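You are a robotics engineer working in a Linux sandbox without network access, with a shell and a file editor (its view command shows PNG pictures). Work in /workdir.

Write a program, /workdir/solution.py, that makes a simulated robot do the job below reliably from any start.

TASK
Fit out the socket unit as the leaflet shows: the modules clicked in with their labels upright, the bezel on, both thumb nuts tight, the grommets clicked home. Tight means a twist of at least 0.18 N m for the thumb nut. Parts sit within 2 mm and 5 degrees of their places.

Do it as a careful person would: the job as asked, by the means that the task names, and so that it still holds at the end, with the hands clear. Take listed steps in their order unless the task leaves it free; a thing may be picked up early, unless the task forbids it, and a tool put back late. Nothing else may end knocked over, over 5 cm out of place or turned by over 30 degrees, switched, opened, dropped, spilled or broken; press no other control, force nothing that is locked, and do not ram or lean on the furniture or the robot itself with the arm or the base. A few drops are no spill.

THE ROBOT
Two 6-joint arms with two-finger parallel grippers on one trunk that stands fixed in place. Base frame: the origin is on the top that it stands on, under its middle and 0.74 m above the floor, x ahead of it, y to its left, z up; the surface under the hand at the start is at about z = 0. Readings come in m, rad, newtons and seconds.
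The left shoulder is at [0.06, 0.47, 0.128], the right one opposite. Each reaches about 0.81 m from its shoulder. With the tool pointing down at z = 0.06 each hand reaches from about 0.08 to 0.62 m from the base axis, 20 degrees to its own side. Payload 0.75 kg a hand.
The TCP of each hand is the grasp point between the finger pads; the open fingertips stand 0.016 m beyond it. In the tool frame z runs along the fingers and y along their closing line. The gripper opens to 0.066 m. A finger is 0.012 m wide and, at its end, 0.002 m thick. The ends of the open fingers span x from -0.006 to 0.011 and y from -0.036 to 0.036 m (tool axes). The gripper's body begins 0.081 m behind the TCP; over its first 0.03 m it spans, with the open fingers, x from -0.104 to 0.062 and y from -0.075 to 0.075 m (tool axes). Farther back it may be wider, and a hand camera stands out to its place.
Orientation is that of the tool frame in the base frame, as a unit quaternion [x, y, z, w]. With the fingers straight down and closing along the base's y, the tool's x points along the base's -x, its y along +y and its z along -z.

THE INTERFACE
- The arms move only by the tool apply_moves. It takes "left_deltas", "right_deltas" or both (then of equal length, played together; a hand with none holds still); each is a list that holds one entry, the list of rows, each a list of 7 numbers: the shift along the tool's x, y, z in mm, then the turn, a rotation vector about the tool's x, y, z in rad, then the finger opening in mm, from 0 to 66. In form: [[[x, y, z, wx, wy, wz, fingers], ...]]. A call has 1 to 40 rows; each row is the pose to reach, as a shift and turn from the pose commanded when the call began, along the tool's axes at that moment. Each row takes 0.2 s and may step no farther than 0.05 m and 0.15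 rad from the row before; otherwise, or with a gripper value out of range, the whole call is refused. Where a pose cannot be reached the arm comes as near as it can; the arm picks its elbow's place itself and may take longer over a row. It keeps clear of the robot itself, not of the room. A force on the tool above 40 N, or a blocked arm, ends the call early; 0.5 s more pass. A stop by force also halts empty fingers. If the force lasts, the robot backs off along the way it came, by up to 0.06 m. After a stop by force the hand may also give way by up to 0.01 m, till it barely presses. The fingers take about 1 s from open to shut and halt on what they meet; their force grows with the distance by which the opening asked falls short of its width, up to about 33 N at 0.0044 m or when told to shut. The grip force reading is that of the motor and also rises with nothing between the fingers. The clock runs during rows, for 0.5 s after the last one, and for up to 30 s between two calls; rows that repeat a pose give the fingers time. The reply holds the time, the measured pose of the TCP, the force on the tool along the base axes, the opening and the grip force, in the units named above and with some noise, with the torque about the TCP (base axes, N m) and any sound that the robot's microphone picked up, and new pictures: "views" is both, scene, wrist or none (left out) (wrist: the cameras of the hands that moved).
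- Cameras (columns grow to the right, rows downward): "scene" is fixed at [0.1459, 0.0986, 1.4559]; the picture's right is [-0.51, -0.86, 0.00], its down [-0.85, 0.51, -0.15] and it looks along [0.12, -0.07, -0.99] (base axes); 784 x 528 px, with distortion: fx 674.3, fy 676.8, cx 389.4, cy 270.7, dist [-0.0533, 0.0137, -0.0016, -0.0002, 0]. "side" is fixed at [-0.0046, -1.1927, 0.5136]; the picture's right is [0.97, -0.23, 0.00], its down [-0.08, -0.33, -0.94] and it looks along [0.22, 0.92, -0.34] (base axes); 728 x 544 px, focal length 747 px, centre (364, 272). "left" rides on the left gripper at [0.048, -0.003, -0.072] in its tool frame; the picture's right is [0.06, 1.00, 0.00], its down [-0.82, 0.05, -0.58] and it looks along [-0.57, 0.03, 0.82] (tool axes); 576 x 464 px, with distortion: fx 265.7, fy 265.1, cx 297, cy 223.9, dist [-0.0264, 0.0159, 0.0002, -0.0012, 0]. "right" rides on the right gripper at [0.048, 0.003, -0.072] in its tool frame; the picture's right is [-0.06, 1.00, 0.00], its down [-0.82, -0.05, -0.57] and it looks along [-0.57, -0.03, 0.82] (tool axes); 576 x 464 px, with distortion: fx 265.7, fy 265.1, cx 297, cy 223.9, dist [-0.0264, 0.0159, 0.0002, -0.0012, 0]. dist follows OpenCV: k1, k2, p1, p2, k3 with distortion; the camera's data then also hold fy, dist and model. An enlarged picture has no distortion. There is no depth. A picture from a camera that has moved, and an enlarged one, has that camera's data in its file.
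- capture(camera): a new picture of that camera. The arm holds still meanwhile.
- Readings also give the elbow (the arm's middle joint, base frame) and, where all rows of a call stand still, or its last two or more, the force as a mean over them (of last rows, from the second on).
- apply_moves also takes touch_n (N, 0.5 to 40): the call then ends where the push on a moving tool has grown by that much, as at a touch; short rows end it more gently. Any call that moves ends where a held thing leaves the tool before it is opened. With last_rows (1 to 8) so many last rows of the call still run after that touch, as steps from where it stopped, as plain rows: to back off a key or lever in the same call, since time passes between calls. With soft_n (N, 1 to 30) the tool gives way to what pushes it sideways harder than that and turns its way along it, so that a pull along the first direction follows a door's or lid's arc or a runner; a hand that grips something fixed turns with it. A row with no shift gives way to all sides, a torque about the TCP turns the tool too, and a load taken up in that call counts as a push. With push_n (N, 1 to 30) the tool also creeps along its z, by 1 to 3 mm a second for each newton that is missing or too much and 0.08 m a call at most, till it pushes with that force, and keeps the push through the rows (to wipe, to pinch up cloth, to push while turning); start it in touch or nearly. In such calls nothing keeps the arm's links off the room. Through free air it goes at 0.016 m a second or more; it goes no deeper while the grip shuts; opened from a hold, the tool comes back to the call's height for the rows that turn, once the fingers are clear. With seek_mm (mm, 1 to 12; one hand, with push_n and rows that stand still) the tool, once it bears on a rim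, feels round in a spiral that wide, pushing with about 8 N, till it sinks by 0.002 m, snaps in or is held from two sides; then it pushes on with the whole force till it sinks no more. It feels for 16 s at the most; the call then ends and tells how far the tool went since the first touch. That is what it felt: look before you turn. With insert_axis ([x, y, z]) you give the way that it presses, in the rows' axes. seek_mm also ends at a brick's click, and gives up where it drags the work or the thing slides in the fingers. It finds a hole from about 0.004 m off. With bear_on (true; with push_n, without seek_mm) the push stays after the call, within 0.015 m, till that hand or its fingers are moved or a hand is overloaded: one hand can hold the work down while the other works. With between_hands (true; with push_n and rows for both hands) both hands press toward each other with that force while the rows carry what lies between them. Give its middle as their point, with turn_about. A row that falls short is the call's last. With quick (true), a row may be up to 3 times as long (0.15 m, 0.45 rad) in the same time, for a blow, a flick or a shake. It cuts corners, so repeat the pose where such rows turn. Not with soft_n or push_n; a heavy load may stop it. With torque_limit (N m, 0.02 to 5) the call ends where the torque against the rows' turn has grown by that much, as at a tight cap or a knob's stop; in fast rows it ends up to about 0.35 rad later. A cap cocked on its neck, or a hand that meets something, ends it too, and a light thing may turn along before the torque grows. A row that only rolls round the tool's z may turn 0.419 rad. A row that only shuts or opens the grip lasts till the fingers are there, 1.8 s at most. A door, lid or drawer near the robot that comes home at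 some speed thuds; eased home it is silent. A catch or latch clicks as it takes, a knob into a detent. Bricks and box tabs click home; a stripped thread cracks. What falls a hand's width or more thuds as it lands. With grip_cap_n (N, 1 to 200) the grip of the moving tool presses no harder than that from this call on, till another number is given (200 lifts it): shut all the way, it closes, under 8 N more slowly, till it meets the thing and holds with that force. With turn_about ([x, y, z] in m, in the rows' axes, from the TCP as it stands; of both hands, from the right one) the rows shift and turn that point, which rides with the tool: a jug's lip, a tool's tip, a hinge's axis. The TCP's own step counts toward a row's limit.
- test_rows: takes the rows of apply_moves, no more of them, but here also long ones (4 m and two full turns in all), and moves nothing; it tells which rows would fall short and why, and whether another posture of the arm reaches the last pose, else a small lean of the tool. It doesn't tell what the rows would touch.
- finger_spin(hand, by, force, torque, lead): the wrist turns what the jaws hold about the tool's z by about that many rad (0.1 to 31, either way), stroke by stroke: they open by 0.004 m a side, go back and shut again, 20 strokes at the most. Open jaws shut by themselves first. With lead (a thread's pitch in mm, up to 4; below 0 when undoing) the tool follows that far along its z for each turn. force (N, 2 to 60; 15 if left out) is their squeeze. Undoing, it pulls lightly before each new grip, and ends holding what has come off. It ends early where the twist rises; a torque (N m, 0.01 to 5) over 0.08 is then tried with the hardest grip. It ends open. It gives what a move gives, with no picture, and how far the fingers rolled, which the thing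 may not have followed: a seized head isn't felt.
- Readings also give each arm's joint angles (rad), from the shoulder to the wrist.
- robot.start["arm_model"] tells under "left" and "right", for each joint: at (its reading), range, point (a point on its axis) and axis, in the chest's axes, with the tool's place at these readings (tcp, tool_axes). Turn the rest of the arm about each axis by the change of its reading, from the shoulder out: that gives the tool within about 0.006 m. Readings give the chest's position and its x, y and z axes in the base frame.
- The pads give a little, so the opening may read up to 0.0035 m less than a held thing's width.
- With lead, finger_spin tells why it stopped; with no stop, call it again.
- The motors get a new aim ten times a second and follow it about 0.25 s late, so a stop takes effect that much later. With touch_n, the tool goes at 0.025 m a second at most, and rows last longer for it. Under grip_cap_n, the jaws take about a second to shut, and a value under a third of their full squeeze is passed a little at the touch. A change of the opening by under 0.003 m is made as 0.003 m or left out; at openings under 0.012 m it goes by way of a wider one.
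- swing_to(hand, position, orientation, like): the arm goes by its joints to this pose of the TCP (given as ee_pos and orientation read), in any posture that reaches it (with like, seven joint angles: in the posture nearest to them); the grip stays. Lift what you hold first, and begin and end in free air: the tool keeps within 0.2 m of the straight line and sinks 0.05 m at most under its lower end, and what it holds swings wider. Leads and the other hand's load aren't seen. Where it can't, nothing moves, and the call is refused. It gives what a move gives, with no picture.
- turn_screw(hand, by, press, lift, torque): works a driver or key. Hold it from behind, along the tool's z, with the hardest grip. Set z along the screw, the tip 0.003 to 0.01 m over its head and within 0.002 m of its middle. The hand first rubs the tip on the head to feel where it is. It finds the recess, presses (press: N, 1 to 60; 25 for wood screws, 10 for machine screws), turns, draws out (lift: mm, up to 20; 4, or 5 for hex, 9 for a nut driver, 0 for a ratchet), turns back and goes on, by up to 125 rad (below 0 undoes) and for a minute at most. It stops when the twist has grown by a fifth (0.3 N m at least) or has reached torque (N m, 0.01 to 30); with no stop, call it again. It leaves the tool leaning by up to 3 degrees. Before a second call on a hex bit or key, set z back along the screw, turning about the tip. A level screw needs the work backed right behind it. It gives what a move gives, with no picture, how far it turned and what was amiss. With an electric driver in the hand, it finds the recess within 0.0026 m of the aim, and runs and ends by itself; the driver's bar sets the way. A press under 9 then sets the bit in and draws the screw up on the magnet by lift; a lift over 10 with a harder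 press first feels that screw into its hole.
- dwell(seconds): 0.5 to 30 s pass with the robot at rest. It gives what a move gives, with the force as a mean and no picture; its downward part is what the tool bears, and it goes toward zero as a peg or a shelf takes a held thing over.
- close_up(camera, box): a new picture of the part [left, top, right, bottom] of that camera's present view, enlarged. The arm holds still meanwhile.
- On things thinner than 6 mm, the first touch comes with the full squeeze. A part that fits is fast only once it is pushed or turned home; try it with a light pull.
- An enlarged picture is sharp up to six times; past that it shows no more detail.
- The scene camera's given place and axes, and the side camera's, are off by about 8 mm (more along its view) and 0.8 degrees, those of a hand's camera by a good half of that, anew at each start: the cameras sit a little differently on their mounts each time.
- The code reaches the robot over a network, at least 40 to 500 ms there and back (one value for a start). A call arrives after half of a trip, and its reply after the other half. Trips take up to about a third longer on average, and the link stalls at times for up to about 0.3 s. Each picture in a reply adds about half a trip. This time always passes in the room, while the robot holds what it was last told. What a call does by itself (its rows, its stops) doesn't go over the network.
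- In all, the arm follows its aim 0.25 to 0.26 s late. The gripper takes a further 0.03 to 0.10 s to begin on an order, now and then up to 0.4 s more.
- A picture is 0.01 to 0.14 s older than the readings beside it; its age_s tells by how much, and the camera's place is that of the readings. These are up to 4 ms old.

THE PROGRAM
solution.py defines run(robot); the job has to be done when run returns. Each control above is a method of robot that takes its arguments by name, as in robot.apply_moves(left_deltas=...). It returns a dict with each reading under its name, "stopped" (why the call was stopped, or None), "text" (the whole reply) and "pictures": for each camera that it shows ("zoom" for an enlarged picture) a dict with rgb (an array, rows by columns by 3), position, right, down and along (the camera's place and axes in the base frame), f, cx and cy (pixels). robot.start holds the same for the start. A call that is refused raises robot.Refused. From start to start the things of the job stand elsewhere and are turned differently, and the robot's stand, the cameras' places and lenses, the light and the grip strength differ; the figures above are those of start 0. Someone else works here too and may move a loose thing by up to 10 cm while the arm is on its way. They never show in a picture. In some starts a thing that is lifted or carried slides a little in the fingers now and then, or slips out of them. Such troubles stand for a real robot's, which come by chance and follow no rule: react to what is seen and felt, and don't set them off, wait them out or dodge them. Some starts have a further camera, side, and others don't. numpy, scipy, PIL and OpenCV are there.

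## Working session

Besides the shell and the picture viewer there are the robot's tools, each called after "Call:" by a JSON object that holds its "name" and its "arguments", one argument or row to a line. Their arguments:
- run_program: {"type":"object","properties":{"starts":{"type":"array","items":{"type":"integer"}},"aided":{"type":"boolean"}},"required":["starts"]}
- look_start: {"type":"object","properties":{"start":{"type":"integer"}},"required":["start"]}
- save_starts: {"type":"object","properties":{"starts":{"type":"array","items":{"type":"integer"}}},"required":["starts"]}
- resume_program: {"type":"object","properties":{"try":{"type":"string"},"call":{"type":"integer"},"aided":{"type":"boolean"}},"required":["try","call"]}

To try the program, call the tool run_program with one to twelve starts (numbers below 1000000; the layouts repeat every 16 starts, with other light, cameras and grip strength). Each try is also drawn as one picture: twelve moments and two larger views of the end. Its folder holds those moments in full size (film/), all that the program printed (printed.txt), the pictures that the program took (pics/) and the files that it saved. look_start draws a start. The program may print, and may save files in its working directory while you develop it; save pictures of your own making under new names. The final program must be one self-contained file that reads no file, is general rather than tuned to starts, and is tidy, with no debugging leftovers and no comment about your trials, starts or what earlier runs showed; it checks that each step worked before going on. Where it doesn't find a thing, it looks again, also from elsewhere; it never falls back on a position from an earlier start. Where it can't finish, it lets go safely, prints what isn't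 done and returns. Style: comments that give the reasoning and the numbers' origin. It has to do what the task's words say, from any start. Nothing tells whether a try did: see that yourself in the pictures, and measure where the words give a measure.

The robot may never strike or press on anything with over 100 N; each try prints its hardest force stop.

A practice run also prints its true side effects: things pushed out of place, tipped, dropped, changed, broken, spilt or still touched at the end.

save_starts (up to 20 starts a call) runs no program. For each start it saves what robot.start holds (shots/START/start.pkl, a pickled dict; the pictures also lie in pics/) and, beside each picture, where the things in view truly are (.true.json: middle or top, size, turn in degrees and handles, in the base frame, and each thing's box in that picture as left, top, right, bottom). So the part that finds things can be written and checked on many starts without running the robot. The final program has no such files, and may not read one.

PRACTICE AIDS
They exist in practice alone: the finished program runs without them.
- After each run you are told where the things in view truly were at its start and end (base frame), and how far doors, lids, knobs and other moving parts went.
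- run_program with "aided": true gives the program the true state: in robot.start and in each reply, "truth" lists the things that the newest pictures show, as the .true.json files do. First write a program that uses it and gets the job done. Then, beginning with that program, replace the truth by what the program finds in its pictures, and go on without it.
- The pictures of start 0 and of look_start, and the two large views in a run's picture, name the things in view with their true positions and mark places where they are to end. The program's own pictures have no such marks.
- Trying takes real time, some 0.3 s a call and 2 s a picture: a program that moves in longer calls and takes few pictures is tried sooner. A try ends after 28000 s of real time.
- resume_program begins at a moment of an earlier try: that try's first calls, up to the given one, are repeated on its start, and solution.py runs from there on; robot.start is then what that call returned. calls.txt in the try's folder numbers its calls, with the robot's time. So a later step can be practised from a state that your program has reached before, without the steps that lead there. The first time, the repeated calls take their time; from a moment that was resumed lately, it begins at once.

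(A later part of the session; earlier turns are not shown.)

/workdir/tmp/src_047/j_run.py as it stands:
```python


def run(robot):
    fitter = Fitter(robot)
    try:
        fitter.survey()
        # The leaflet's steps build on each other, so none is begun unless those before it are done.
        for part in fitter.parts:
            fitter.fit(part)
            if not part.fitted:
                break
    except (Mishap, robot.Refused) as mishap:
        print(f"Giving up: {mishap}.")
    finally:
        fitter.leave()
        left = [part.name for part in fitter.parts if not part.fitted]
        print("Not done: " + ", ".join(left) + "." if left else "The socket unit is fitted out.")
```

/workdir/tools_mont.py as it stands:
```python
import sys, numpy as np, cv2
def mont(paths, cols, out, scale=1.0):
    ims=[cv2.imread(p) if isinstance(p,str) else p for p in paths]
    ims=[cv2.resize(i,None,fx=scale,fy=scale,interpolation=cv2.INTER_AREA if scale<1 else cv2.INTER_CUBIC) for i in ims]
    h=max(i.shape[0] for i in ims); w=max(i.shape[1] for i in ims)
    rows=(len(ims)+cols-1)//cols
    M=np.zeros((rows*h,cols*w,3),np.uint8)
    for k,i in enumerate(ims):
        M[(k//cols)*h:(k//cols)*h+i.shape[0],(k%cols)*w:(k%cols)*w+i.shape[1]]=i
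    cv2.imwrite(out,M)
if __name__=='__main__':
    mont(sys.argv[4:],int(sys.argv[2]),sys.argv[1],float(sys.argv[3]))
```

```bash
cd /workdir && cat src/i_do.py src/j_run.py
```

```text
# ---------------------------------------------------------------- handling the parts

def read_face(view, part):
    """Turn an upright module's pose the way its face shows, for its outline doesn't tell."""
    def darkest(x, y, z):
        """The darker tones in a square of 7 mm round a point of the face."""
        grid = np.array([(x + dx, y + dy, z) for dx in np.arange(-3.5, 4, 0.5) for dy in np.arange(-3.5, 4, 0.5)])
        return np.percentile(sample(view.tones(), view.project(carry(part.pose, grid * MM))).max(axis=-1), 12)

    if part.kind is MAINS:
        # The pin holes lie 10 mm from the middle, 4 mm down in the recess, and belong along x.
        right, wrong = ((darkest(x, y, -4) + darkest(-x, -y, -4)) / 2 for x, y in ((10, 0), (0, 10)))
        angle = np.pi / 2
    elif part.kind.colour in LABELLED:
        # The port lies about 7 mm from the middle, and the label farther out on the other side.
        right, wrong, angle = darkest(0, -7, 0), darkest(0, 7, 0), np.pi
    else:
        right, wrong, angle = 0, 1, 0
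    P('   face', part.name, float(right), float(wrong))
    if wrong < right:
        part.pose = part.pose @ turn(Z * angle)
    part.known = abs(right - wrong) > 0.2


class Handler(Bench):
    """Takes parts up and sets them down."""

    def measure(self, arm, thing):
        """A close look with a hand's camera; the scene camera may have been 15 mm off."""
        view = arm.look(thing.around(0.015))
        others, settled = self.solids(thing), thing.kind.settled(thing.pose)
        score, pose = fit_near(view, thing, swivelled(thing, settled, range(-8, 9, 4)), 0.02, others)
        if score < 0.72:        # from afar, one way of lying can be taken for another
            place = self.relief(but=thing).drape(thing.middle() * (1, 1, 0) + Z * LOW)
            score, pose = max((score + 0.02, pose), fit_lying(view, thing, place, others), key=SCORE)
        if score < SURE:
            thing.lose()
            raise Mishap(f"the {thing.name} isn't where it was")
        thing.pose = pose
        # A small part that stands askew is set down first, for it may well swivel as it is pulled free.
        if pose[2, 2] > 0.9 and (thing.kind is BEZEL or not thing.kind.askew(pose)):
            read_face(view, thing)

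    def take(self, part):
        for _ in range(4):
            choice = Plan(self, part).taking()
            if not choice:
                part.lose()
                self.hunt(part)
                raise Mishap(f"no way was found to take the {part.name} to its place")
            arm, grasp, way = choice
            before, opening = part.kind.settled(part.pose), min(grasp.width + GAPE, WIDE)
            part.tried[arm, grasp] += 0.7
            arm.asked = opening
            self.travel(arm, raised(self.way_out(part) @ part.pose @ way, HOVER))
            if not self.undisturbed():
                part.tried.clear()
                raise Mishap("something has been moved")
            self.measure(arm, part)
            tool, ideal, out = part.pose @ way, part.kind.settled(part.pose) @ way, self.way_out(part)
            planned, now = awkwardness(arm, self.relief(but=part), out @ np.array([before @ way, ideal]), opening)
            if norm(gap(before, part.pose)[3:]) < 0.2 and now < planned + REGRASP and arm.allows(ideal, opening):
                break
            part.tried[arm, grasp] -= 0.6
        else:
            raise Mishap(f"the {part.name} can't be taken")
        arm.line(raised(out @ out @ tool, 0.6 * HOVER))
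        arm.line(tool)
        arm.settle(tool, 1.2 * MM)
        beside = (inv(arm.pose) @ tool)[0, 3]       # the fingers centre it along y, but not along x
        arm.grip(0)
        arm.load, arm.grasp, arm.hold = part, grasp, shift(X * beside) @ inv(grasp.pose)
        part.pose = ideal @ inv(grasp.pose)
        P('   grip', arm.opening, grasp.width)
        if not arm.holds():
            raise Mishap(f"the fingers missed the {part.name}")
        if out[:3, 3].any():
            arm.line(raised(out @ out @ tool, 5 * MM))
        arm.line(raised(out @ out @ tool, HOVER))
        self.inspect(arm)
        return arm

    def inspect(self, arm, view=None, least=0.0):
        """How the part lies in the fingers: the pads set it square, but it can slide and swivel on them.

        Unless its face has moved in the picture by the least distance given, it counts as not having stirred.
        """
        part, pose = arm.load, arm.pose @ arm.hold
        view = view or arm.look(part.around(0.01, pose))
        pads = arm.pose @ shift(TIPS - Z * 4 * MM)
        starts = [pads @ shift(0, 0, slide * MM) @ turn(Y * swivel * DEG) @ inv(pads) @ pose
                  for slide, swivel in ((3, 0), (-3, 0), (0, 10), (0, -10), (0, 22), (0, -22))]
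        # Of the bezel's ends only the far one shows, edge-on; along its rail it was seen better before the grasp.
        along = 0.15 if part.kind is BEZEL else 3
        fit = track(view, part.shape, pose, doubt([along, 1.5, 3], [0.7, 5, 0.7], arm.pose), (), starts)
        if fit.support < 0.3:
            raise Mishap(f"the {part.name} doesn't lie in the fingers as it should")
        if norm(view.project(fit.pose[:3, 3]) - view.project(pose[:3, 3])) >= least * view.scale(pose[:3, 3]):
            arm.hold = inv(arm.pose) @ fit.pose

    def release(self, arm, gape):
        arm.load.pose, arm.load = arm.pose @ arm.hold, None
        arm.grip(arm.grasp.width + gape)

    def set_down(self, arm, spot):
        part = arm.load
        self.travel(arm, raised(spot, HOVER) @ inv(arm.hold))
        self.inspect(arm)
        tool = spot @ inv(arm.hold)
        arm.line(raised(tool, 8 * MM))
        arm.settle(raised(tool, 8 * MM), 1.5 * MM)
        # The height is right to a millimetre, and aimed 3 mm deeper, the soft arm presses with about 10 N.
        arm.line(raised(tool, -3 * MM), step=6 * MM, free=False)
        P('   set down', gap(tool, arm.pose) * 1000, arm.force)
        self.release(arm, GAPE)
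        part.pose = part.kind.rested(part.pose)
        arm.line(raised(tool, HOVER))


def roll_range(arm, relief):
    """The angles between which the wrist can roll from where it is, with the hand's body clear."""
    angles = np.arange(-2.8, 2.85, 0.1)
    points, ranks = hand_points(round(arm.asked / MM))
    poses = arm.chain.pose(np.array([(*arm.q[:5], angle) for angle in angles]) + arm.offsets)
    for rank in (4, 3):         # next to the stand's pole, the smaller margin has to do
        blocked = angles[relief.spare(poses, points[ranks == 3], rank) < 0]
        low = max([-2.8, *(blocked[blocked < arm.q[5] - 0.2] + 0.1)])
        high = min([2.8, *(blocked[blocked > arm.q[5] + 0.2] - 0.1)])
        if high - low > 1.5:
            break
    return low, high


def twist_tight(arm, limit):
    """Turn a held nut on in small steps; tells whether it got tight, or else still runs free.

    On a free nut it reads up to 0.1 N m, from the wrist's friction and noise, so 0.32 is asked
    of it where 0.18 is needed. A seated nut's twist grows by 0.03 N m a step, but it dips
    for some steps where the fingers slide off one of the nut's ridges.
    """
    twists = [0.0]
    while arm.aim[5] < limit and len(twists) < 25 and (
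            np.mean(twists[-2:]) > 0.02 * min(len(twists) - 3, 6) - 0.03 or np.sum(np.array(twists) > 0.13) > 1):
        arm.roll(arm.aim[5] + 0.04)
        twists.append(arm.twist)
        if np.mean(twists[-2:]) > 0.32:
            P('   twists', np.array(twists))
            return True
    P('   twists', np.array(twists))
    return False


class Fitter(Handler):
    """Fits the parts one by one."""

    def track_housing(self, arm, view, spread):
        """The housing's fit near its known pose, within so many millimetres and a quarter as many degrees."""
        housing = self.housing
        starts = [shift(2.5 * MM * side * axis) @ housing.pose for axis in (X, Y, Z) for side in (-1, 1)]
        return track(view, housing.shape, housing.pose, doubt([spread] * 3, [spread / 4] * 3), arm.burden(), starts)

    def measure_housing(self, arm):
        view, housing = arm.look(), self.housing
        score, pose = fit_near(view, housing, swivelled(housing, housing.pose, (0, -2, 2)), 0.012, arm.burden())
        if score < 0.6:     # what lies across a bay misleads the search by colours, but leaves the edges
            fit = self.track_housing(arm, view, 2.5)
            score, pose = max((score, pose), (fit.support, fit.pose), key=SCORE)
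        if score < SURE - 0.05:
            housing.lose()
            raise Mishap("the housing isn't where it was")
        housing.pose = pose

    def sight(self, arm):
        """One picture shows both the part in the fingers and the housing round its place."""
        housing, part = self.housing, arm.load
        place = (housing.pose @ part.seat)[:3, 3]
        view = arm.look(np.vstack([cube(place, 0.04), part.around(0.005, arm.pose @ arm.hold)]))
        # The bays' dark edges can pass for a module's foot; a true slide moves its face by 0.7 mm or more.
        self.inspect(arm, view, least=0.6 * MM)
        fit = self.track_housing(arm, view, 1.2)
        if fit.support < 0.35:
            raise Mishap("the housing isn't where it was")
        housing.pose = fit.pose

    def line_up(self, arm, same):
        """Bring the part to 3 mm over its hole; gives the tool's pose for any height over the seat."""
        seat, entry = arm.load.seat @ same, arm.load.kind.entry

        def tool(lift):
            return self.housing.pose @ raised(seat, lift) @ inv(arm.hold)

        self.travel(arm, tool(entry + 35 * MM))
        self.measure_housing(arm)
        # At 13 mm it is still above the caps next to it, between which it has 2 mm of room.
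        for lift, within in ((entry + 13 * MM, 1.5 * MM), (entry + 3 * MM, 0.7 * MM)):
            for _ in range(3):
                arm.line(tool(lift))
                arm.settle(tool(lift), within)
                self.sight(arm)
                if arm.miss(tool(lift)) < within + 1 * MM:
                    break
            arm.settle(tool(lift), within)
            P('   lined', lift, arm.miss(tool(lift)))
        return tool

    def lower(self, arm, tool, lift):
        """Aim the tool at that height; gives the height that it has truly reached."""
        arm.line(tool(lift), step=5 * MM, free=False)
        P('   lower', lift, gap(tool(0), arm.pose) * 1000, arm.force)
        return gap(tool(0), arm.pose)[2]

    def lodge(self, part, lift, fitted=False):
        part.lift, part.fitted = lift, fitted
        self.housing.shape = self.assembly()

    def dislodge(self, part, pose):
        """It isn't in its place after all, but at that pose or, with None, somewhere near."""
        part.lose((self.housing.pose @ part.seat)[:3, 3])
        part.pose, part.clicked = pose, False
        self.lodge(part, None)

    def plug_in(self, arm, same):
        """Bring a part into its bay or hole, or onto its studs, as far as it goes with no force."""
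        part = arm.load
        entry, clicks = part.kind.entry, arm.clicks
        tool = self.line_up(arm, same)
        part.known = False      # after a knock, the camera can't be trusted to tell how it lies in the fingers
        # A nut's bore has 0.2 mm of room and next to no lead-in, so it always has to be felt for.
        lift = self.lower(arm, tool, entry + 1 * MM if part.kind is NUT else entry - 8 * MM)
        if lift > entry - 3 * MM:
            arm.seek()
            offset = gap(tool(0), arm.pose)[:3]
            lift, self.housing.pose = offset[2], shift(offset * (0.5, 0.5, 0)) @ self.housing.pose
            P('   seek', offset * 1000, arm.force, sound(arm.reply))
        if lift > entry - 3 * MM or not arm.holds():
            raise Mishap(f"the {part.name} met the rim of its place")
        # The fingertips stay above the caps; a part that clicks comes to rest at 11 to 14 mm anyway.
        tips = carry(tool(0), np.vstack(finger_prisms(arm.opening)))[:, 2].min() - self.housing.pose[2, 3]
        deepest = CAP - tips if part.kind is BEZEL else max(CAP + 2 * MM - tips, 11 * MM)
        if lift > deepest + 1 * MM:
            self.lower(arm, tool, deepest)
        # A part that has caught on something swivels or slides in the fingers while the hand goes on.
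        self.inspect(arm)
        corners = carry(inv(self.housing.pose @ part.seat @ same) @ arm.pose @ arm.hold, part.shape.corners)
        P('   in', (corners - part.shape.corners)[:, 2].max() * 1000)
        # Let go less than 9 mm deep in its bay, a module can tip and wedge itself.
        if (corners - part.shape.corners)[:, 2].max() > min(entry - 2 * MM, 21 * MM):
            raise Mishap(f"the {part.name} has caught on its way in")
        self.release(arm, 8 * MM)
        part.seat = part.seat @ same
        self.lodge(part, part.kind.perch)
        arm.line(raised(arm.pose, 35 * MM))
        part.clicked = arm.clicks > clicks

    def proud(self, arm, part):
        """Look how far a part that has been put in stands over its seat."""
        seat = self.housing.pose @ part.seat
        view = arm.look(part.around(0.02, seat))
        others = placed(self.housing.pose, self.assembly(but=part).solids)
        fits = [refine([view], part.shape, raised(seat, lift * MM), doubt([0.7, 0.7, 3], [1, 1, 1]), None, others,
                       np.array([1.5, 0.8, 0.4, 0.2]) * MM) for lift in np.arange(0, part.kind.entry / MM - 2, 5.5)]
        P('   proud', np.array([(f.support, gap(seat, f.pose)[2] * 1000) for f in fits]).ravel())
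        fit = max(fits, key=lambda fit: fit.support)
        score = rating(view, part.shape, fit, others, 1800)
        if score < 0.6 and part.kind.entry > 25 * MM:       # a module may have tipped by up to 30 degrees
            tilts = itertools.product(range(-30, 31, 10), range(-20, 21, 10), (-10, 0, 10))
            poses = [seat @ shift(-Z * CAP) @ turn(np.multiply(tilt, DEG)) @ shift(Z * (CAP + lift * MM))
                     for tilt in tilts for lift in (16, 26)]
            better, pose = fit_near(view, part, poses, 0.005, others, 6)
            if better > max(score + 0.1, SURE) and norm(gap(seat, pose)[3:]) > 5 * DEG:
                self.dislodge(part, pose)
                raise Mishap(f"the {part.name} stands askew in its bay")
        # An empty bay has much the same outline as a cap, so the colour has to be there too.
        if fit.support < 0.4 or hue_share(view, part.shape, fit.pose, others) < 0.15:
            self.dislodge(part, None)
            raise Mishap(f"the {part.name} isn't in its place")
        self.lodge(part, gap(seat, fit.pose)[2])
        return part.lift

    def approach(self, part):
        """Bring the upright fingers of the arm with the easier reach over a part that has been put in.

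        Gives that arm, and its tool's pose for any height of the fingertips over the seated part's top.
        """
        pushes, relief = part.kind.pushes, self.relief()
        tools = self.housing.pose @ raised(part.seat, part.lift + 8 * MM) @ np.array([push.pose for push in pushes])
        costs = [awkwardness(arm, relief, tools, pushes[0].width) + 0.5 * norm(arm.pose[:3, 3] - tools[0, :3, 3])
                 + 0.1 * np.abs(arm.joints(tools)[:, 5] - arm.q[5]) + [part.tried[arm, push] for push in pushes]
                 + 10 * max(norm((tools[0, :3, 3] - arm.chain.shoulder)[:2]) - 0.45, 0) for arm in self.arms]
        if np.min(costs) == np.inf:
            raise Mishap(f"the {part.name} is out of reach")
        a, k = np.unravel_index(np.argmin(costs), np.shape(costs))
        arm = self.arms[a]
        part.tried[arm, pushes[k]] += 0.4

        def tool(lift):
            return self.housing.pose @ raised(part.seat, lift) @ pushes[k].pose

        arm.asked = pushes[k].width
        self.travel(arm, tool(70 * MM))
        self.measure_housing(arm)
        self.proud(arm, part)
        return arm, tool

    def confirm(self, arm, tool, part, felt):
        """A part counts as fitted when it was felt to be so, and is then seen to be down."""
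        arm.line(tool(70 * MM))
        self.lodge(part, 0.0 if felt else part.lift)
        self.measure_housing(arm)
        # The camera reads heights up to 2.5 mm high, where the bevels' edges mislead it.
        if self.proud(arm, part) < 3.5 * MM and felt:
            self.lodge(part, 0.0, fitted=True)

    def press(self, part):
        """Click a part home. The click comes at 18 to 35 N as read; one more push after it seats the part fully."""
        arm, tool = self.approach(part)
        clicks, firm = arm.clicks, False
        arm.line(tool(part.lift + 5 * MM))
        arm.settle(tool(part.lift + 5 * MM), 1 * MM)
        with contextlib.suppress(Mishap):
            self.lower(arm, tool, part.lift - 3 * MM)
            for force in range(13, 40, 3):
                firm, part.clicked = force > 24, part.clicked or arm.clicks > clicks
                arm.bear(tool(gap(tool(0), arm.pose)[2]), force)
                P('   press', arm.name, force, gap(tool(0), arm.pose) * 1000, arm.force, sound(arm.reply))
                if part.clicked or arm.force[2] > 34.5:
                    break
        part.clicked |= arm.clicks > clicks
        height = gap(tool(0), arm.pose)[2]
        if part.clicked and height < 3 * MM:
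            arm.line(tool(70 * MM))
            self.lodge(part, 0.0, fitted=True)
        else:
            self.confirm(arm, tool, part, part.clicked or (firm and height < 2 * MM))

    def tighten(self, part):
        """Run a nut down its six turns in fast strokes of the wrist, then tighten it in small steps."""
        arm, tool = self.approach(part)
        work = tool(-9 * MM) @ shift(TIPS * X)      # 5 mm above the bezel, the wrist's axis on the stud
        arm.line(work)
        arm.settle(work, 1 * MM)
        low, high = roll_range(arm, self.relief())
        # Aimed at the middle of their friction, the other joints let the nut lead the hand.
        rest = arm.joints(work) - arm.play(arm.q)[0]
        tight, seated, turned = False, True, 0.0
        while not tight and turned < 10 * 2 * np.pi:
            if arm.adrift:
                arm.swing(arm.q)
            arm.send([np.r_[rest[:5], arm.aim[5]]])
            arm.roll(low)
            # A fast stroke stops late, so there the fingers hold lightly and slip before the thread can strip.
            arm.grip(0, grip_cap_n=200 if seated else 9)
            if arm.opening < 22 * MM:
                raise Mishap(f"the fingers missed the {part.name}")
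            if seated:
                tight, seated = twist_tight(arm, high), False
            else:
                with contextlib.suppress(Mishap):
                    arm.roll(high, torque_limit=0.08)
                seated = bool(arm.reply["stopped"]) or arm.twist > 0.12
            turned += max(arm.q[5] - low, 1)
            P('   stroke', gap(work, arm.pose)[:3] * 1000, arm.force, arm.opening, arm.twist, arm.q[5], low, high, sound(arm.reply))
            arm.grip(part.kind.pushes[0].width, grip_cap_n=200)
        arm.roll(arm.joints(work)[5])
        self.confirm(arm, tool, part, tight)

    def check_bezel(self, part):
        """Once it is on both studs, they guide it past the caps, and it drops the last 7 mm by itself."""
        self.confirm(*self.approach(part), part, True)
        if part.lift > 6 * MM:      # it lies on the caps, and has to be taken anew
            self.dislodge(part, self.housing.pose @ raised(part.seat, part.lift))

    def advance(self, part):
        """The next step for this part, from where it now is."""
        arm = next((arm for arm in self.arms if arm.load is part), None)
        if part.lift is not None:
            return {NUT: self.tighten, BEZEL: self.check_bezel}.get(part.kind, self.press)(part)
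        arm = arm or self.take(part)
        same, spot = Plan(self, part).bringing(arm)
        P(part.name, arm.name, part.kind.grasps.index(arm.grasp), arm.grasp.lean, None if spot is None else spot[:3, 3])
        if spot is None:
            self.plug_in(arm, same)
        else:
            self.set_down(arm, spot)

    def dropped(self, arm):
        """A part that was lost right over its place may have fallen into it, so it is looked for there first."""
        part, pose, arm.load = arm.load, arm.pose @ arm.hold, None
        if self.housing.pose is not None and norm(gap(self.housing.pose @ part.seat, pose)[:2]) < 12 * MM:
            self.lodge(part, part.kind.perch)
        else:
            part.lose(pose[:3, 3])

    def recover(self):
        """After a mishap: feel what the hands still hold, and lift them clear."""
        for arm in self.arms:
            with contextlib.suppress(Mishap, self.robot.Refused):
                if arm.load:
                    arm.grip(0)
                    if not arm.holds():
                        self.dropped(arm)
                if not arm.load and arm.asked == 0:
                    arm.grip(arm.opening + GAPE, grip_cap_n=200)
            with contextlib.suppress(Mishap, self.robot.Refused):
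                if arm.pose[2, 3] < 0.13:
                    arm.line(raised(arm.pose, 45 * MM))

    def attempt(self, step, *arguments):
        """Tells whether a step went through; if not, the hands are got ready for another go."""
        try:
            step(*arguments)
        except (Mishap, self.robot.Refused, np.linalg.LinAlgError) as mishap:
            print(f"Trying anew: {mishap}.")
            self.recover()
            return False
        return True

    def fit(self, part):
        """A part takes two to five steps; the rest of the eighteen are for mishaps."""
        for _ in range(18):
            if self.attempt(self.find, [self.housing, part]):
                if self.housing.pose is None or part.pose is None:
                    print(f"The {part.name if part.pose is None else self.housing.name} wasn't found.")
                    break
                self.attempt(self.advance, part)
            if part.fitted:
                break

    def leave(self):
        """Put down what the hands still hold, and take them clear of the work."""
        for arm in self.arms:
            with contextlib.suppress(Mishap, self.robot.Refused):
                if arm.load:
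                    self.set_down(arm, arm.load.pose)
            if arm.load:        # then it is lowered where it is, till it touches
                with contextlib.suppress(Mishap, self.robot.Refused):
                    arm.line(raised(arm.pose, -arm.pose[2, 3]), step=8 * MM, free=False, touch_n=10)
                with contextlib.suppress(Mishap, self.robot.Refused):
                    self.release(arm, GAPE)
            self.recover()
            with contextlib.suppress(Mishap, self.robot.Refused):
                self.park(arm)


def run(robot):
    fitter = Fitter(robot)
    try:
        ready = any(fitter.attempt(fitter.survey) for _ in range(3))
        # The leaflet's steps build on each other, so none is begun unless those before it are done.
        for part in fitter.parts if ready else ():
            fitter.fit(part)
            if not part.fitted:
                break
    finally:
        fitter.leave()
        left = [part.name for part in fitter.parts if not part.fitted]
        print("Not done: " + ", ".join(left) + "." if left else "The socket unit is fitted out.")
```

```bash
cd /workdir && cat src/e_parts.py; cat exp/devkit.py exp/full.py; cat build.py; ls exp tmp | head -150
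```

```text
# ---------------------------------------------------------------- the parts (as measured, in mm)

HOUSING_TOP = 45 * MM       # over the table
CAP = 9 * MM                # how far a seated module stands over the housing
BIG_BAYS = [(x, 23.5) for x in (-46, 0, 46)]
SMALL_BAYS = [(23 * (k - 2.5), -23.5) for k in range(6)]
STUDS = [(-100, -32), (100, -32)]
CABLE_HOLES = [(-100, 26), (100, 26)]


class Grasp:
    """The tool's pose in a part's frame, and the width between the fingers.

    The fingers close along the part's y turned by yaw (or, endwise, along its z), lean about that
    line, and have the middle of their tips at the anchor. Flipped, the hand is turned half round.
    """

    def __init__(self, anchor, width, yaw, lean, flip, endwise=False, cost=0.0):
        self.width, self.lean, self.cost = width * MM, lean, cost + endwise
        self.pose = (shift(np.multiply(anchor, MM)) @ turn(Z * yaw * DEG) @ turn(X * endwise * np.pi / 2)
                     @ turn(Y * lean * DEG) @ DOWN @ turn(Z * flip * np.pi) @ shift(-TIPS))


def grasps_round(widths, depth, height, past=0):
    """Grasps from all round a part; widths gives, for each yaw, its width at the top and at the foot.

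    Coming from the side, the fingertips reach past a round part's axis, so that it can't squirt out.
    """
    grasps = []
    for yaw, (top, foot) in widths.items():
        for lean, flip in itertools.product((0, 12, 22, 32, 48, 57, 62, 90, 122, 150, 180), (0, 1)):
            # The lower corner of a leaning fingertip, 6 mm from its middle, keeps to the depth.
            x, z = (0, -depth + 6 * np.sin(lean * DEG)) if lean < 40 else (-past, -min(depth - 1, height / 3))
            z, width = (z, top) if lean < 110 else (min(8 - height, -height / 3), foot)
            grasps += [Grasp((side * x * (lean < 180), 0, z), width, yaw, side * lean, flip)
                       for side in (1, -1)[:1 + (0 < lean < 180)]]
    return grasps


def grasps_endwise(height, leans):
    """Where its sides are hemmed in, a lying part can be fetched out by its face and its foot."""
    return [Grasp((0, 0, -height / 2), height, 0, lean, flip, endwise=True) for lean in leans for flip in (0, 1)]


class Kind:
    """A shape with its telling colour, the ways it can rest on the table and the ways to hold it.

    rests are poses over the table's origin, upright first. After a turn about its z by the
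    period (degrees) its outline is the same, and after one by each of `same` the whole part is.
    entry is how far above its seat it first meets its bay, hole or stud, perch how far above it
    it then comes to rest by its weight, and pushes are the ways to set the fingertips on or round it.
    """

    def __init__(self, shape, colour, tips=(), period=360, same=(0,), grasps=(), lift=0.0,
                 entry=0.0, perch=0.0, pushes=()):
        self.shape, self.colour, self.period, self.grasps = shape, colour, period, list(grasps)
        self.entry, self.perch, self.pushes = entry * MM, perch * MM, pushes
        self.same = [turn(Z * angle * DEG) for angle in same]
        self.rests = [raised(self.grounded(turn(np.multiply(vector, DEG))), lift) for vector in ((0, 0, 0), *tips)]

    def grounded(self, R):
        """The pose with that turn in which it touches the table, its middle over the origin."""
        x, y, _ = carry(R, self.shape.middle)
        return shift(-x, -y, -carry(R, self.shape.corners)[:, 2].min()) @ R

    def tumbled(self):
        """Many poses in which it may have come to lie after a fall; a large flat thing only tilts."""
        if len(self.rests) == 1:
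            return [self.grounded(turn(np.r_[RANDOM.normal(0, 0.1, 2), 0]) @ turn(Z * angle * DEG))
                    for angle in np.arange(0, 360, 0.6)]
        count = 200 if self.period == 1 else 1200       # one of them is within some 12 degrees of any turn
        return [self.grounded(turn(v)) for v in Rotation.from_quat(RANDOM.normal(size=(count, 4))).as_rotvec()]

    def rested(self, T):
        """The nearest pose in which it would truly rest on the table."""
        rest = max(self.rests, key=lambda rest: rest[2, :3] @ T[2, :3])
        M = T[:3, :3] @ rest[:3, :3].T
        x, y, _ = carry(T, self.shape.middle)
        return shift(x, y, 0) @ turn(Z * np.arctan2(M[1, 0] - M[0, 1], M[0, 0] + M[1, 1])) @ rest

    def askew(self, T):
        """Whether a part leans or lies on something, by more than a camera's errors can make it seem."""
        way = gap(self.rested(T), T)
        return bool(self.grasps) and (abs(way[2]) > 7 * MM or norm(way[3:]) > 6 * DEG)

    def settled(self, T):
        """How it truly lies, if it is seen at T."""
        return T if self.askew(T) else self.rested(T)

    def headings(self, rest, step):
        """That rest at all headings that look different."""
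        span = self.period if abs(rest[2, 2]) > 0.9 else 360
        return [turn(Z * angle * DEG) @ rest for angle in np.arange(0, span, step)]


def housing_shape():
    """Its origin is the middle of its top, and y points to the row of big bays."""
    box = slab(250, 124, -45, 0)
    edges = edges_of(box)
    for place in CABLE_HOLES:
        edges += rim(drum(24.5, 0, -0.7, *place, sides=16))
    for place in BIG_BAYS + SMALL_BAYS:
        edges += rim(slab(42.5 if place in BIG_BAYS else 19.5, 41.5, 0, -0.7, *place))
    ends = np.array([(x, y, 0) for x in (-119, -80, 80, 119) for y in (-54, -18, 2, 54)]) * MM
    holes = np.array([(x, y + 4 * k, 0) for x, y in CABLE_HOLES + SMALL_BAYS for k in (-1, 0, 1)]) * MM
    studs = [drum(6, 0, 20, *place, sides=8) for place in STUDS]
    shape = Shape([box, *studs], edges, [("grey", ends), ("dark", holes)], step=5 * MM)
    shape.solids[0] = planes_of(slab(250, 124, -45, -2))        # so as not to hide the bevelled mouths
    return shape


def pushes_on(opening, yaws):
    return [Grasp((0, 0, 0), opening, yaw, 0, flip) for yaw in yaws for flip in (0, 1)]


def module_kind(width, colour, pushes, marks=(), face=(), same=(0,)):
    """A cap on a body that is 3.3 mm narrower; the origin is the middle of the face."""
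    cap, body = slab(width, 44.8, -8.9, 0), slab(width - 3.3, 41.5, -39, -8.9)
    paint = [*face, ("glossy" if face else colour, skin(cap, 5 * MM)), ("glossy", skin(body, 9 * MM))]
    shape = Shape([cap, body], edges_of(cap) + edges_of(body)[4:] + list(marks), paint)
    grasps = grasps_round({0: (44.8, 41.5), 90: (width, width - 3.3)}, 8, 39)
    if not face:        # never by the switch's rocker
        grasps += grasps_endwise(39, range(0, 360, 15))
    # Lying on a side, it rests on the cap's edge and the body's foot, 3 degrees from level.
    return Kind(shape, colour, [(0, 87, 0), (87, 0, 0), (180, 0, 0)], 180, same, grasps,
                entry=30, perch=11, pushes=pushes)


def nut_kind():
    body, faces = drum(28, -12.2, -1.5), drum(26.2, -14, 0)
    shape = Shape([np.vstack([body, faces])], edges_of(body) + edges_of(faces) + edges_of(drum(6.4, -14, 0, sides=10)),
                  [("brass", (skin(body, 5 * MM) + Z * 1.5 * MM) * (1, 1, 1.31))])
    grasps = grasps_round({0: (28, 28)}, 10, 14, past=3) + grasps_endwise(14, (0, 15))
    kind = Kind(shape, "brass", [(0, 90, 0)], 1, range(0, 360, 30), grasps,
                entry=11, perch=6, pushes=pushes_on(38, range(0, 180, 30)))
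    kind.same += [T @ shift(0, 0, -14 * MM) @ turn(X * np.pi) for T in kind.same]       # both faces are alike
    return kind


def grommet_kind():
    flange, top, stem = drum(33.9, -8.2, -1.3), drum(32.2, -1, 0), drum(23.3, -28, -8.2)
    edges = edges_of(flange) + rim(top) + rim(drum(15.5, 0, 0, sides=12)) + rim(drum(23.3, 0, -27))
    shape = Shape([np.vstack([flange, top[24:]]), stem], edges,
                  [("dark", np.vstack([skin(drum(33.9, -8.2, 0), 6 * MM), skin(stem, 8 * MM)]))])
    # It lies at 75 degrees; laid down at 88, which takes a smaller turn from upside down, it tips there.
    grasps = grasps_round({0: (33.9, 23.3)}, 8, 28, past=3) + grasps_endwise(28, (0, 15))
    return Kind(shape, "dark", [(0, 75, 0), (0, 88, 0), (180, 0, 0)], 1, range(0, 360, 30), grasps,
                entry=20, perch=1, pushes=pushes_on(20, range(0, 180, 30)))


def bezel_kind():
    rails = ([slab(260, 21, -8, 0, 0, side * 57.5) for side in (-1, 1)]
             + [slab(60.5, 136, -8, 0, side * 99.75, 0) for side in (-1, 1)])
    edges = edges_of(slab(260, 136, -8, 0)) + edges_of(slab(139, 93.8, -8, 0))
    for hole, stud in zip(CABLE_HOLES, STUDS):
        edges += rim(drum(24.9, 0, 0, *hole, sides=16)) + rim(drum(7, 0, 0, *stud, sides=8))
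    # The mirror images of the cable holes are solid, which tells its two ends apart.
    spots = [(x, y, 0) for x in (-121, -80, -40, 0, 40, 80, 121) for y in (-57, 57)]
    spots += [(x + k, -22, 0) for x, _ in CABLE_HOLES for k in (-7, 0, 7)]
    shape = Shape(rails, edges, [("light", np.array(spots) * MM)], step=5 * MM)
    # Only the long rails (21 mm) can be held. Its rest is 14 mm high, and its lowest millimetre is bevelled.
    # Where it has fallen onto something flat, the fingertips have to make do with half of its thickness.
    grasps = [Grasp((x, side * 57.5, -depth + 6 * np.sin(abs(lean) * DEG)), 21, 0, lean, flip, cost=cost)
              for depth, cost in ((7.3, 0), (4.2, 2.5)) for x in (0, -20, 20) for side in (-1, 1)
              for lean in (0, -12, 12, -22, 22, -32, 32) for flip in (0, 1)]
    return Kind(shape, "light", grasps=grasps, lift=15 * MM, entry=19, pushes=pushes_on(WIDE / MM, range(0, 180, 30)))


def leaflet_shape():
    """A 420 x 297 mm sheet that leans back on a stand; the origin is under the middle of its lower edge."""
    lean = shift(0, 0, 8 * MM) @ turn(X * 60 * DEG)
    sheet = carry(lean, slab(420, 297, -2, 0, 0, 148.5))
    border = carry(lean, np.array([(x, y, 0) for x in np.linspace(-206, 206, 9) for y in (4, 293)]) * MM)
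    shape = Shape([np.vstack([sheet, sheet * (1, 1, 0)])], rim(sheet), [("light", border)], step=8 * MM)
    shape.prisms = [carry(lean, slab(420, 15, -60, 0, 0, y)) for y in range(7, 300, 15)]     # a ramp in steps
    return shape


def carton_shape():
    box = slab(260, 200, -106, 0)
    return Shape([box], edges_of(box) + rim(slab(260, 50, 0, 0))[::2], [("card", skin(box, 40 * MM))], step=8 * MM)


HOUSING, BEZEL = Kind(housing_shape(), "grey"), bezel_kind()
NUT, GROMMET = nut_kind(), grommet_kind()
LEAFLET, CARTON = Kind(leaflet_shape(), "light"), Kind(carton_shape(), "card", period=180)
REST = Kind(Shape([slab(14, 152, -14, 0, x) for x in (-80, 80)] + [slab(172, 14, -14, 0)],
                  rim(slab(172, 150, 0, 0))), "card")
MAINS = module_kind(45.3, "light", pushes_on(20, range(0, 180, 30)), rim(drum(38, 0, 0)), same=(0, 180))
# The fingers pass the switch's rocker, which mustn't be pressed, by 4 mm on either side.
SWITCH = module_kind(45.3, "red", pushes_on(37.5, [90]), rim(slab(29.5, 21.4, 0, 0, 0, -5.2)),
                     [("red", np.array([(x, y, 0) for x in (-10, -3, 3, 10) for y in (-12, -8, -3, 2)]) * MM)])
SWITCH.period = 360
LABELLED = {"green": "charging", "orange": "laptop", "purple": "video",
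            "blue": "blue network", "yellow": "yellow network", "pink": "audio"}


class Thing:
    """One thing of the job: where it is known to be, and where it belongs in the housing's frame."""

    def __init__(self, name, kind, place=None, top=0.0):
        self.name, self.kind, self.shape = name, kind, kind.shape
        self.seat = None if place is None else shift(*np.multiply(place, MM), top)
        self.pose = None            # None while it has to be looked for
        self.last = None            # where it was when it got lost
        self.lift = None            # once it has been put into its place: how far it stands over its seat
        self.clicked = self.fitted = False
        self.watched = False        # whether the scene camera has seen it where it is
        self.known = False          # whether it is known just how it lies, and which way round
        self.tried = collections.Counter()      # for an arm and a grasp, what their failures add to their cost

    def solids(self):
        return placed(self.pose, self.shape.solids)

    def middle(self):
        return carry(self.pose, self.shape.middle)

    def has_room(self, pose, solids, sure):
        """Whether it could lie there; if not, what was seen is one of the other things.

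        The solids leave out their holes, so a part that is clearly seen may be half sunk into one.
        """
        middle, thickness = carry(pose, self.shape.middle), np.ptp(self.shape.corners, axis=0).min()
        return min(distance(middle, planes) for planes in solids) > (0 if sure else thickness / 4)

    def lose(self, where=None):
        self.last = self.middle() if where is None else where
        self.pose, self.known, self.watched = None, False, False

    def around(self, margin, pose=None):
        """Points that enclose it with a margin, for an enlarged picture."""
        corners = carry(self.pose if pose is None else pose, self.shape.corners)
        return np.vstack([corners + step for step in cube(0, margin)])


def parts_list():
    """The parts in the order of the leaflet's steps; every label is to be on the side of the big bays."""
    return ([Thing("first mains module", MAINS, BIG_BAYS[0], CAP),
             Thing("second mains module", MAINS, BIG_BAYS[1], CAP),
             Thing("switch module", SWITCH, BIG_BAYS[2], CAP)]
            + [Thing(name + " module", module_kind(22.3, colour, pushes_on(28, [0])), bay, CAP)
               for (colour, name), bay in zip(LABELLED.items(), SMALL_BAYS)]
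            + [Thing("bezel", BEZEL, (0, 0), 9 * MM)]
            + [Thing(name + " thumb nut", NUT, stud, 23 * MM) for name, stud in zip(("first", "second"), STUDS)]
            + [Thing(name + " grommet", GROMMET, hole, 17 * MM)
               for name, hole in zip(("first", "second"), CABLE_HOLES)])


# ================================================================ development only
import threading, os, sys, time, pickle
np.set_printoptions(precision=2, suppress=True, linewidth=200)
def watchdog(sec):
    def f():
        threading.Event().wait(sec); print('WATCHDOG', flush=True); os._exit(3)
    threading.Thread(target=f, daemon=True).start()
class Spy:
    """Logs every call."""
    def __init__(s, robot):
        s._r = robot; s.first = s.start = robot.start; s.before = 0; s.Refused = robot.Refused; s.log = []; s.truth = {}; s.note(robot.start); s.t0=time.time(); s.spent={}
    def note(s, r):
        for t in r.get('truth') or []: s.truth.setdefault(t['name'], []); 
        names = {t['name'] for t in r.get('truth') or []}
        s.latest = r.get('truth') or getattr(s, 'latest', [])
    def __getattr__(s, name):
        f = getattr(s._r, name)
        def call(**k):
            t = time.time(); r = f(**k); s.note(r); dt=time.time()-t
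            a=s.spent.setdefault(name,[0,0.]); a[0]+=1; a[1]+=dt
            s.log.append((name, k, {a: b for a, b in r.items() if a not in ('pictures',)}, dt)); return r
        return call
def brief(r):
    keep=[l for l in r['text'].split('\n') if not re.match(r'(left|right)[_ ]|chest|t:',l)]
    return ' / '.join(keep)[:600]
def truth_pose_errors(b, truth):
    out=[]
    for th in b.loose():
        if th.pose is None: out.append(th.name[:8]+':LOST'); continue
        w=th.name.split(); key=w[1] if w[0] in('first','second','blue','yellow') else w[0]
        c=[t for t in truth if key in t['name'] and t['name']!='bezel rest']
        d=min((norm(np.array(t['centre'][:2])-th.middle()[:2]) for t in c),default=-1e-3)
        out.append('%.0f'%(d*1000))
    return ' '.join(out)
def keep(b,name='state.pkl'):
    d=dict(arms=[dict((k,v) for k,v in a.__dict__.items() if k in('offsets','mount','given_mount','learnt','aim','asked','gains','hold','adrift'))|dict(load=a.load and a.load.name,grasp=a.load and a.load.kind.grasps.index(a.grasp)) for a in b.arms],
           scene=(b.scene.fix,b.scene.gains),things=[dict((k,v) for k,v in t.__dict__.items() if k not in('kind','shape','tried')) for t in [b.housing]+b.parts],
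           scenery=[([LEAFLET,CARTON,REST].index(t.kind),t.pose) for t in b.scenery],start=dict(b.robot.first),calls=len(b.robot.log)+b.robot.before)
    pickle.dump(d,open(name,'wb'))
def revive(robot,path,cls):
    d=pickle.load(open(path,'rb')); now=robot.start; robot.start=robot.first=d['start']; robot.before=d['calls']; b=cls(robot)
    for t,v in zip([b.housing]+b.parts,d['things']): t.__dict__.update(v)
    r=robot.dwell(seconds=.5) if hasattr(robot,'_r') else None
    for a,v in zip(b.arms,d['arms']):
        a.__dict__.update(v); a.load=next((p for p in b.parts if p.name==v['load']),None)
        if a.load: a.grasp=a.load.kind.grasps[v.get('grasp') or 0]
        if r: a.read(r)
        if a.asked>1: a.asked*=MM
    b.scene.fix,b.scene.gains=d['scene']
    for k,p in d['scenery']: t=Thing('scenery',[LEAFLET,CARTON,REST][k]); t.pose=p; b.scenery.append(t)
    b.housing.shape=b.assembly()
    return b

DBG=dict(n=0,on=True,loud=False)
def snap(view,shape,T,label,others=(),size=320):
    DBG['n']+=1
    v=view.around(carry(T,shape.middle),norm(shape.corners-shape.middle).max()+.005,1e9); sc=size/max(v.rgb.shape)
    im=cv2.resize((255*(v.rgb[...,::-1]/255.)**.7).astype('u1'),None,fx=sc,fy=sc,interpolation=cv2.INTER_AREA if sc<1 else cv2.INTER_CUBIC)
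    for u in v.project(carry(T,shape.points[v.shows(shape,T,shape.points,others)])): cv2.circle(im,tuple(np.round(((u+.5)*sc-.5)*8).astype(int).tolist()),7,(0,0,255),-1,cv2.LINE_AA,3)
    cv2.putText(im,'%d %s'%(DBG['n'],label),(2,14),0,.45,(255,255,255)); cv2.imwrite('dbg%03d.jpg'%DBG['n'],im)
_refine,_fit_near=refine,fit_near
def refine(views,shape,T,doubt,expected=None,others=(),*a,**k):
    fit=_refine(views,shape,T,doubt,expected,others,*a,**k); who=sys._getframe(1).f_code.co_name
    if who not in('fit_near','sight_housing','survey','track','<genexpr>','<listcomp>') and DBG['on']:
        snap(views[0],shape,fit.pose,'%s %.2f'%(who,fit.support),others)
        if DBG['loud']: print('   ',DBG['n'],who,'%.2f'%fit.support,gap(T,fit.pose)*np.r_[[1000]*3,[57.3]*3])
    return fit
_track=track
def track(view,shape,T,doubt,others=(),starts=()):
    fit=_track(view,shape,T,doubt,others,starts); who=sys._getframe(1).f_code.co_name
    if DBG['on']: snap(view,shape,fit.pose,'%s %.2f'%(who,fit.support),others)
    if DBG['loud']: print('   ',DBG['n'],who,'%.2f'%fit.support,gap(T,fit.pose)*np.r_[[1000]*3,[57.3]*3])
    return fit
def fit_near(view,thing,poses,radius,others,*a):
    r=_fit_near(view,thing,poses,radius,others,*a); who=sys._getframe(1).f_code.co_name
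    if who=='fit_lying': who='lying' if not a else 'askew'
    if who not in('undisturbed','<genexpr>','spot','lying') or (who=='undisturbed' and r[0]<SURE) or (who=='lying' and r[0]>.45):
        snap(view,thing.shape,r[1],'%s %.2f'%(who,r[0]),others)
        if DBG['loud']: print('   ',DBG['n'],who,thing.name,'%.2f'%r[0],gap(thing.pose,r[1])*np.r_[[1000]*3,[57.3]*3] if thing.pose is not None else carry(r[1],thing.shape.middle)*1000)
    return r
def sound(r):
    return ' '.join(l for l in r['text'].split('\n') if not re.match(r'(left|right)[_ ]|chest|t:|truth|picture',l))[:300]

_out=[]
def P(*a):
    if not _out: _out.append(open('out.txt','w'))
    print(*[round(x,4) if isinstance(x,float) else x for x in a],file=_out[0],flush=True)
def print(*a,_p=print,**k):
    if 'file' in k or not DBG.get('quiet'): return _p(*a,**k)
    P(*a)
_run=run
_fit=Fitter.fit
_survey=Fitter.survey
def stamp(b): return 'call %d t=%.0f wall=%.0f cpu=%.0f'%(len(b.robot.log)+b.robot.before,max(a.reply['t'] for a in b.arms),time.time()-b.robot.t0,time.process_time())
def survey(b):
    _survey(b); P('== survey',stamp(b),[t.name for t in b.loose() if t.pose is None],len(b.scenery)); keep(b,'state_s.pkl')
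def fit(b,part):
    _fit(b,part); P('==',part.name,part.fitted,stamp(b)); keep(b,'state%d.pkl'%b.parts.index(part))
Fitter.survey,Fitter.fit=survey,fit
def print(*a,_p=print,**k):
    if 'file' not in k and not str(a[0]).startswith(' '): DBG['quiet']=False; _p(*a,flush=True); DBG['quiet']=True
    return _p(*a,**k)
def run(robot):
    watchdog(5400); robot=Spy(robot); DBG['quiet']=DBG['loud']=True
    try: _run(robot)
    finally: pickle.dump(robot.log,open('log.pkl','wb'))
import glob,sys,re
src=''.join(open(f).read() for f in sorted(glob.glob('/workdir/src/[a-y]_*.py')))
if len(sys.argv)==1: src=re.sub(r'(?m)^ +P\(.*\n','',src)
for f in sys.argv[1:]: src+=open(f).read()
compile(src,'solution.py','exec'); open('/workdir/solution.py','w').write(src); print(len(src.split('\n')),'lines')
exp:
base.py
blind.py
devkit.py
drop.py
e1.py
e10.py
e11.py
e12.py
e2.py
e20.py
e3.py
e4.py
e5.py
e6.py
e7.py
e8.py
e9.py
full.py
guard.py
jam.py
kin.py
res.py
vis.py

tmp:
S_035_start62.pkl
S_035_start63.pkl
S_035_start64.pkl
S_035_start65.pkl
S_035_start66.pkl
S_035_start67.pkl
S_035_start68.pkl
S_035_start74.pkl
S_042_start79.pkl
S_042_start80.pkl
S_042_start81.pkl
S_042_start82.pkl
S_042_start83.pkl
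S_042_start84.pkl
S_042_start85.pkl
S_042_start86.pkl
_lib.py
a0.txt
a1.py
a1.txt
a2.py
a3.py
a4.py
a5.py
a6.py
a7.py
a8.py
aim1.py
all6.pkl
as1.py
as2.py
as3.py
b1.py
b2.py
b3.py
b4.py
b5.py
b6.py
b7.py
b8.py
b9.py
bound.pkl
c1.py
c2.py
c3.py
c4.py
c5.py
c6.py
cal2.py
cal9.pkl
cart.py
chk.py
d1.py
d2.py
d3.py
d4.py
d5.py
e.py
e1.py
e2.py
e3.py
e4.py
e5.py
e6.py
e7.py
e8.py
ed1.py
el.py
ends.py
f1.py
f2.py
fa.py
fa0.txt
fa1.txt
fing.py
fing2.py
fs.py
h1.py
heel.py
hfit.pkl
hmed.npy
hub.py
i1.py
i2.py
i3.py
i4.py
i5.py
i6.py
i7.py
ins.py
kd.pkl
l1.py
l2.py
l3.py
l4.py
leaf.py
m.png
m1.png
m2.png
m3.png
m_042_start79.png
m_042_start80.png
mt.png
mw.png
o.png
o.txt
o1.txt
o2.png
o2.txt
p1.py
p2.py
p3.py
p4.py
p5.py
pall.py
pr.py
r79.txt
replay.py
replay_all.sh
replay_all.txt
rests.py
rows53.pkl
rt.py
rv.py
```

```bash
cd /workdir && head -70 runs/049_start117/calls.txt | cut -c1-140; python tools_mont.py tmp/m.png 4 0.55 $(ls runs/049_start117/pics/*.png | sort -t/ -k4 -n | head -16); ls runs/049_start117/pics/*.png | sort -t/ -k4 -n | head -16
```

```text
1 2.4 s swing_to
2 4.0 s swing_to
3 4.1 s capture
4 14.4 s close_up
5 19.8 s apply_moves
6 24.4 s apply_moves
7 28.9 s apply_moves
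8 30.0 s dwell
9 30.2 s capture
10 35.7 s apply_moves
11 40.3 s apply_moves
12 41.4 s dwell
13 41.5 s capture
14 46.9 s apply_moves
15 51.2 s apply_moves
16 52.3 s dwell
17 52.4 s close_up
18 56.9 s apply_moves
19 60.9 s apply_moves
20 62.0 s dwell
21 62.1 s close_up
22 66.4 s apply_moves
23 70.5 s apply_moves
24 71.6 s dwell
25 71.7 s close_up
26 75.3 s apply_moves
27 76.5 s dwell
28 76.6 s close_up
29 81.7 s apply_moves
30 82.8 s dwell
31 82.9 s close_up
32 86.8 s apply_moves
33 90.3 s apply_moves
34 91.4 s dwell
35 91.5 s close_up
36 96.0 s apply_moves
37 97.1 s dwell
38 97.2 s close_up
39 102.3 s apply_moves
40 106.9 s apply_moves
41 111.8 s apply_moves
42 116.8 s apply_moves
43 121.5 s apply_moves
44 126.1 s apply_moves
45 127.2 s dwell
46 127.3 s capture
47 131.8 s apply_moves
48 135.6 s apply_moves
49 136.7 s dwell
50 136.8 s capture
51 142.5 s apply_moves
52 147.3 s apply_moves
53 148.4 s dwell
54 148.5 s capture
55 153.3 s apply_moves
56 157.2 s apply_moves
57 161.0 s apply_moves
58 162.1 s dwell
59 162.2 s capture
60 167.5 s apply_moves
61 172.1 s apply_moves
62 173.2 s dwell
63 173.3 s capture
64 178.2 s apply_moves
65 182.5 s apply_moves
66 186.6 s apply_moves
67 187.7 s dwell
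68 187.8 s capture
69 190.2 s apply_moves
70 194.6 s apply_moves
runs/049_start117/pics/000_left.png
runs/049_start117/pics/000_right.png
runs/049_start117/pics/000_scene.png
runs/049_start117/pics/000_side.png
runs/049_start117/pics/003_scene.png
runs/049_start117/pics/004_zoom.png
runs/049_start117/pics/012_left.png
runs/049_start117/pics/018_left.png
runs/049_start117/pics/024_zoom.png
runs/049_start117/pics/029_zoom.png
runs/049_start117/pics/035_zoom.png
runs/049_start117/pics/038_zoom.png
runs/049_start117/pics/042_zoom.png
runs/049_start117/pics/047_zoom.png
runs/049_start117/pics/051_zoom.png
runs/049_start117/pics/062_right.png
```

```bash
cd /workdir && ls runs/049_start117/pics/*.png | sed 's/.*\///' | sort -n | tr '\n' ' '; python tools_mont.py tmp/m.png 6 0.42 $(ls runs/049_start117/pics/*.png | sort -t/ -k4 -n | tail -n +5 | head -30); cat tmp/replay.py | head -50
```

```text
000_left.png 000_right.png 000_scene.png 000_side.png 003_scene.png 004_zoom.png 012_left.png 018_left.png 024_zoom.png 029_zoom.png 035_zoom.png 038_zoom.png 042_zoom.png 047_zoom.png 051_zoom.png 062_right.png 067_right.png 072_right.png 079_right.png 084_right.png 090_right.png 097_zoom.png 103_zoom.png 107_zoom.png 113_scene.png 114_zoom.png 120_left.png 125_left.png 130_zoom.png 134_zoom.png 139_zoom.png 142_zoom.png 147_zoom.png 152_zoom.png 156_zoom.png 165_right.png 171_right.png 175_right.png 179_right.png 184_right.png 189_zoom.png 192_zoom.png 197_zoom.png 201_zoom.png 207_scene.png 208_zoom.png 213_left.png 218_left.png 221_zoom.png 225_zoom.png 230_zoom.png 233_zoom.png 237_zoom.png 240_zoom.png 245_zoom.png 254_right.png 259_right.png 263_zoom.png 267_zoom.png 271_zoom.png 276_zoom.png 280_zoom.png 284_zoom.png 288_zoom.png # replay a recorded run through the sources it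 ran with; dump perception samples
import sys,glob,json,os,pickle,cv2,numpy as np
RUN,srcdir=sys.argv[1],sys.argv[2]
exec(''.join(open(f).read() for f in sorted(glob.glob(srcdir+'/[a-y]_*.py'))))
def P(*a): pass
sound=P
log=pickle.load(open(RUN+'/log.pkl','rb')); start=pickle.load(open(RUN+'/state_s.pkl','rb'))['start']
files=[f for f in sorted(glob.glob(RUN+'/pics/*.json'),key=lambda f:int(os.path.basename(f).split('_')[0])) if '/000_' not in f and 'true' not in f]
class Done(BaseException): pass
class Fake:
    class Refused(Exception): pass
    def __init__(s): s.start=start; s.n=0; s.k=0
    def __getattr__(s,name):
        def call(**k):
            if s.n>=len(log) or log[s.n][0]!=name: print('diverged at',s.n,len(log),name); raise Done
            r=dict(log[s.n][2]); s.n+=1
            if name in('capture','close_up'):
                f=files[s.k]; s.k+=1; d=json.load(open(f)); d['rgb']=cv2.imread(f[:-5]+'.png')[...,::-1].copy(); d['file']=f[:-5]+'.png'
                r['pictures']={'zoom' if name=='close_up' else k['camera']:d}
            return r
        return call
_vi=View.__init__
def vi(s,picture,camera_pose=None,blockers=(),gains=1.0): _vi(s,picture,camera_pose,blockers,gains); s.file=picture.get('file'); s.gains=gains
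View.__init__=vi
S=[]
def pv(v): return {k:x for k,x in v.__dict__.items() if k!='rgb'}
def name_of(shape):
    return next(t.name for t in [B.housing]+B.parts+B.scenery+[Thing('x',Kind(shape,''))] if t.shape is shape)
def lodged(): return [(i,p.seat,p.lift) for i,p in enumerate(B.parts) if p.lift is not None]
_t,_f,_r=track,fit_near,refine
def track(view,shape,T,doubt,others=(),starts=()):
    f=_t(view,shape,T,doubt,others,starts); S.append(dict(who=sys._getframe(1).f_code.co_name,name=name_of(shape),view=pv(view),T=T,doubt=doubt,others=others,starts=list(starts),pose=f.pose,score=f.support,lodged=lodged(),call=R.n)); return f
def fit_near(view,thing,poses,radius,others,*a):
    r=_f(view,thing,poses,radius,others,*a); S.append(dict(who=sys._getframe(1).f_code.co_name,name=thing.name,view=pv(view),T=thing.pose,poses=poses,radius=radius,others=others,pose=r[1],score=r[0],lodged=lodged(),call=R.n)); return r
def refine(views,shape,T,doubt,expected=None,others=(),*a,**k):
    f=_r(views,shape,T,doubt,expected,others,*a,**k); fr=sys._getframe(1)
    if 'proud' in (fr.f_code.co_name,fr.f_back.f_code.co_name): S.append(dict(who='proud',name=name_of(shape),view=pv(views[0]),T=T,doubt=doubt,others=others,pose=f.pose,score=f.support,lodged=lodged(),call=R.n,housing=B.housing.pose))
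    return f
R=Fake(); _F=Fitter
def Fitter(r):
    global B; B=_F(r); return B
try: run_=globals()['run']; run_(R)
except Done: pass
print(sys.argv[1],R.n,len(log),len(S)); pickle.dump(S,open('tmp/S_%s.pkl'%os.path.basename(sys.argv[1]),'wb'))
```

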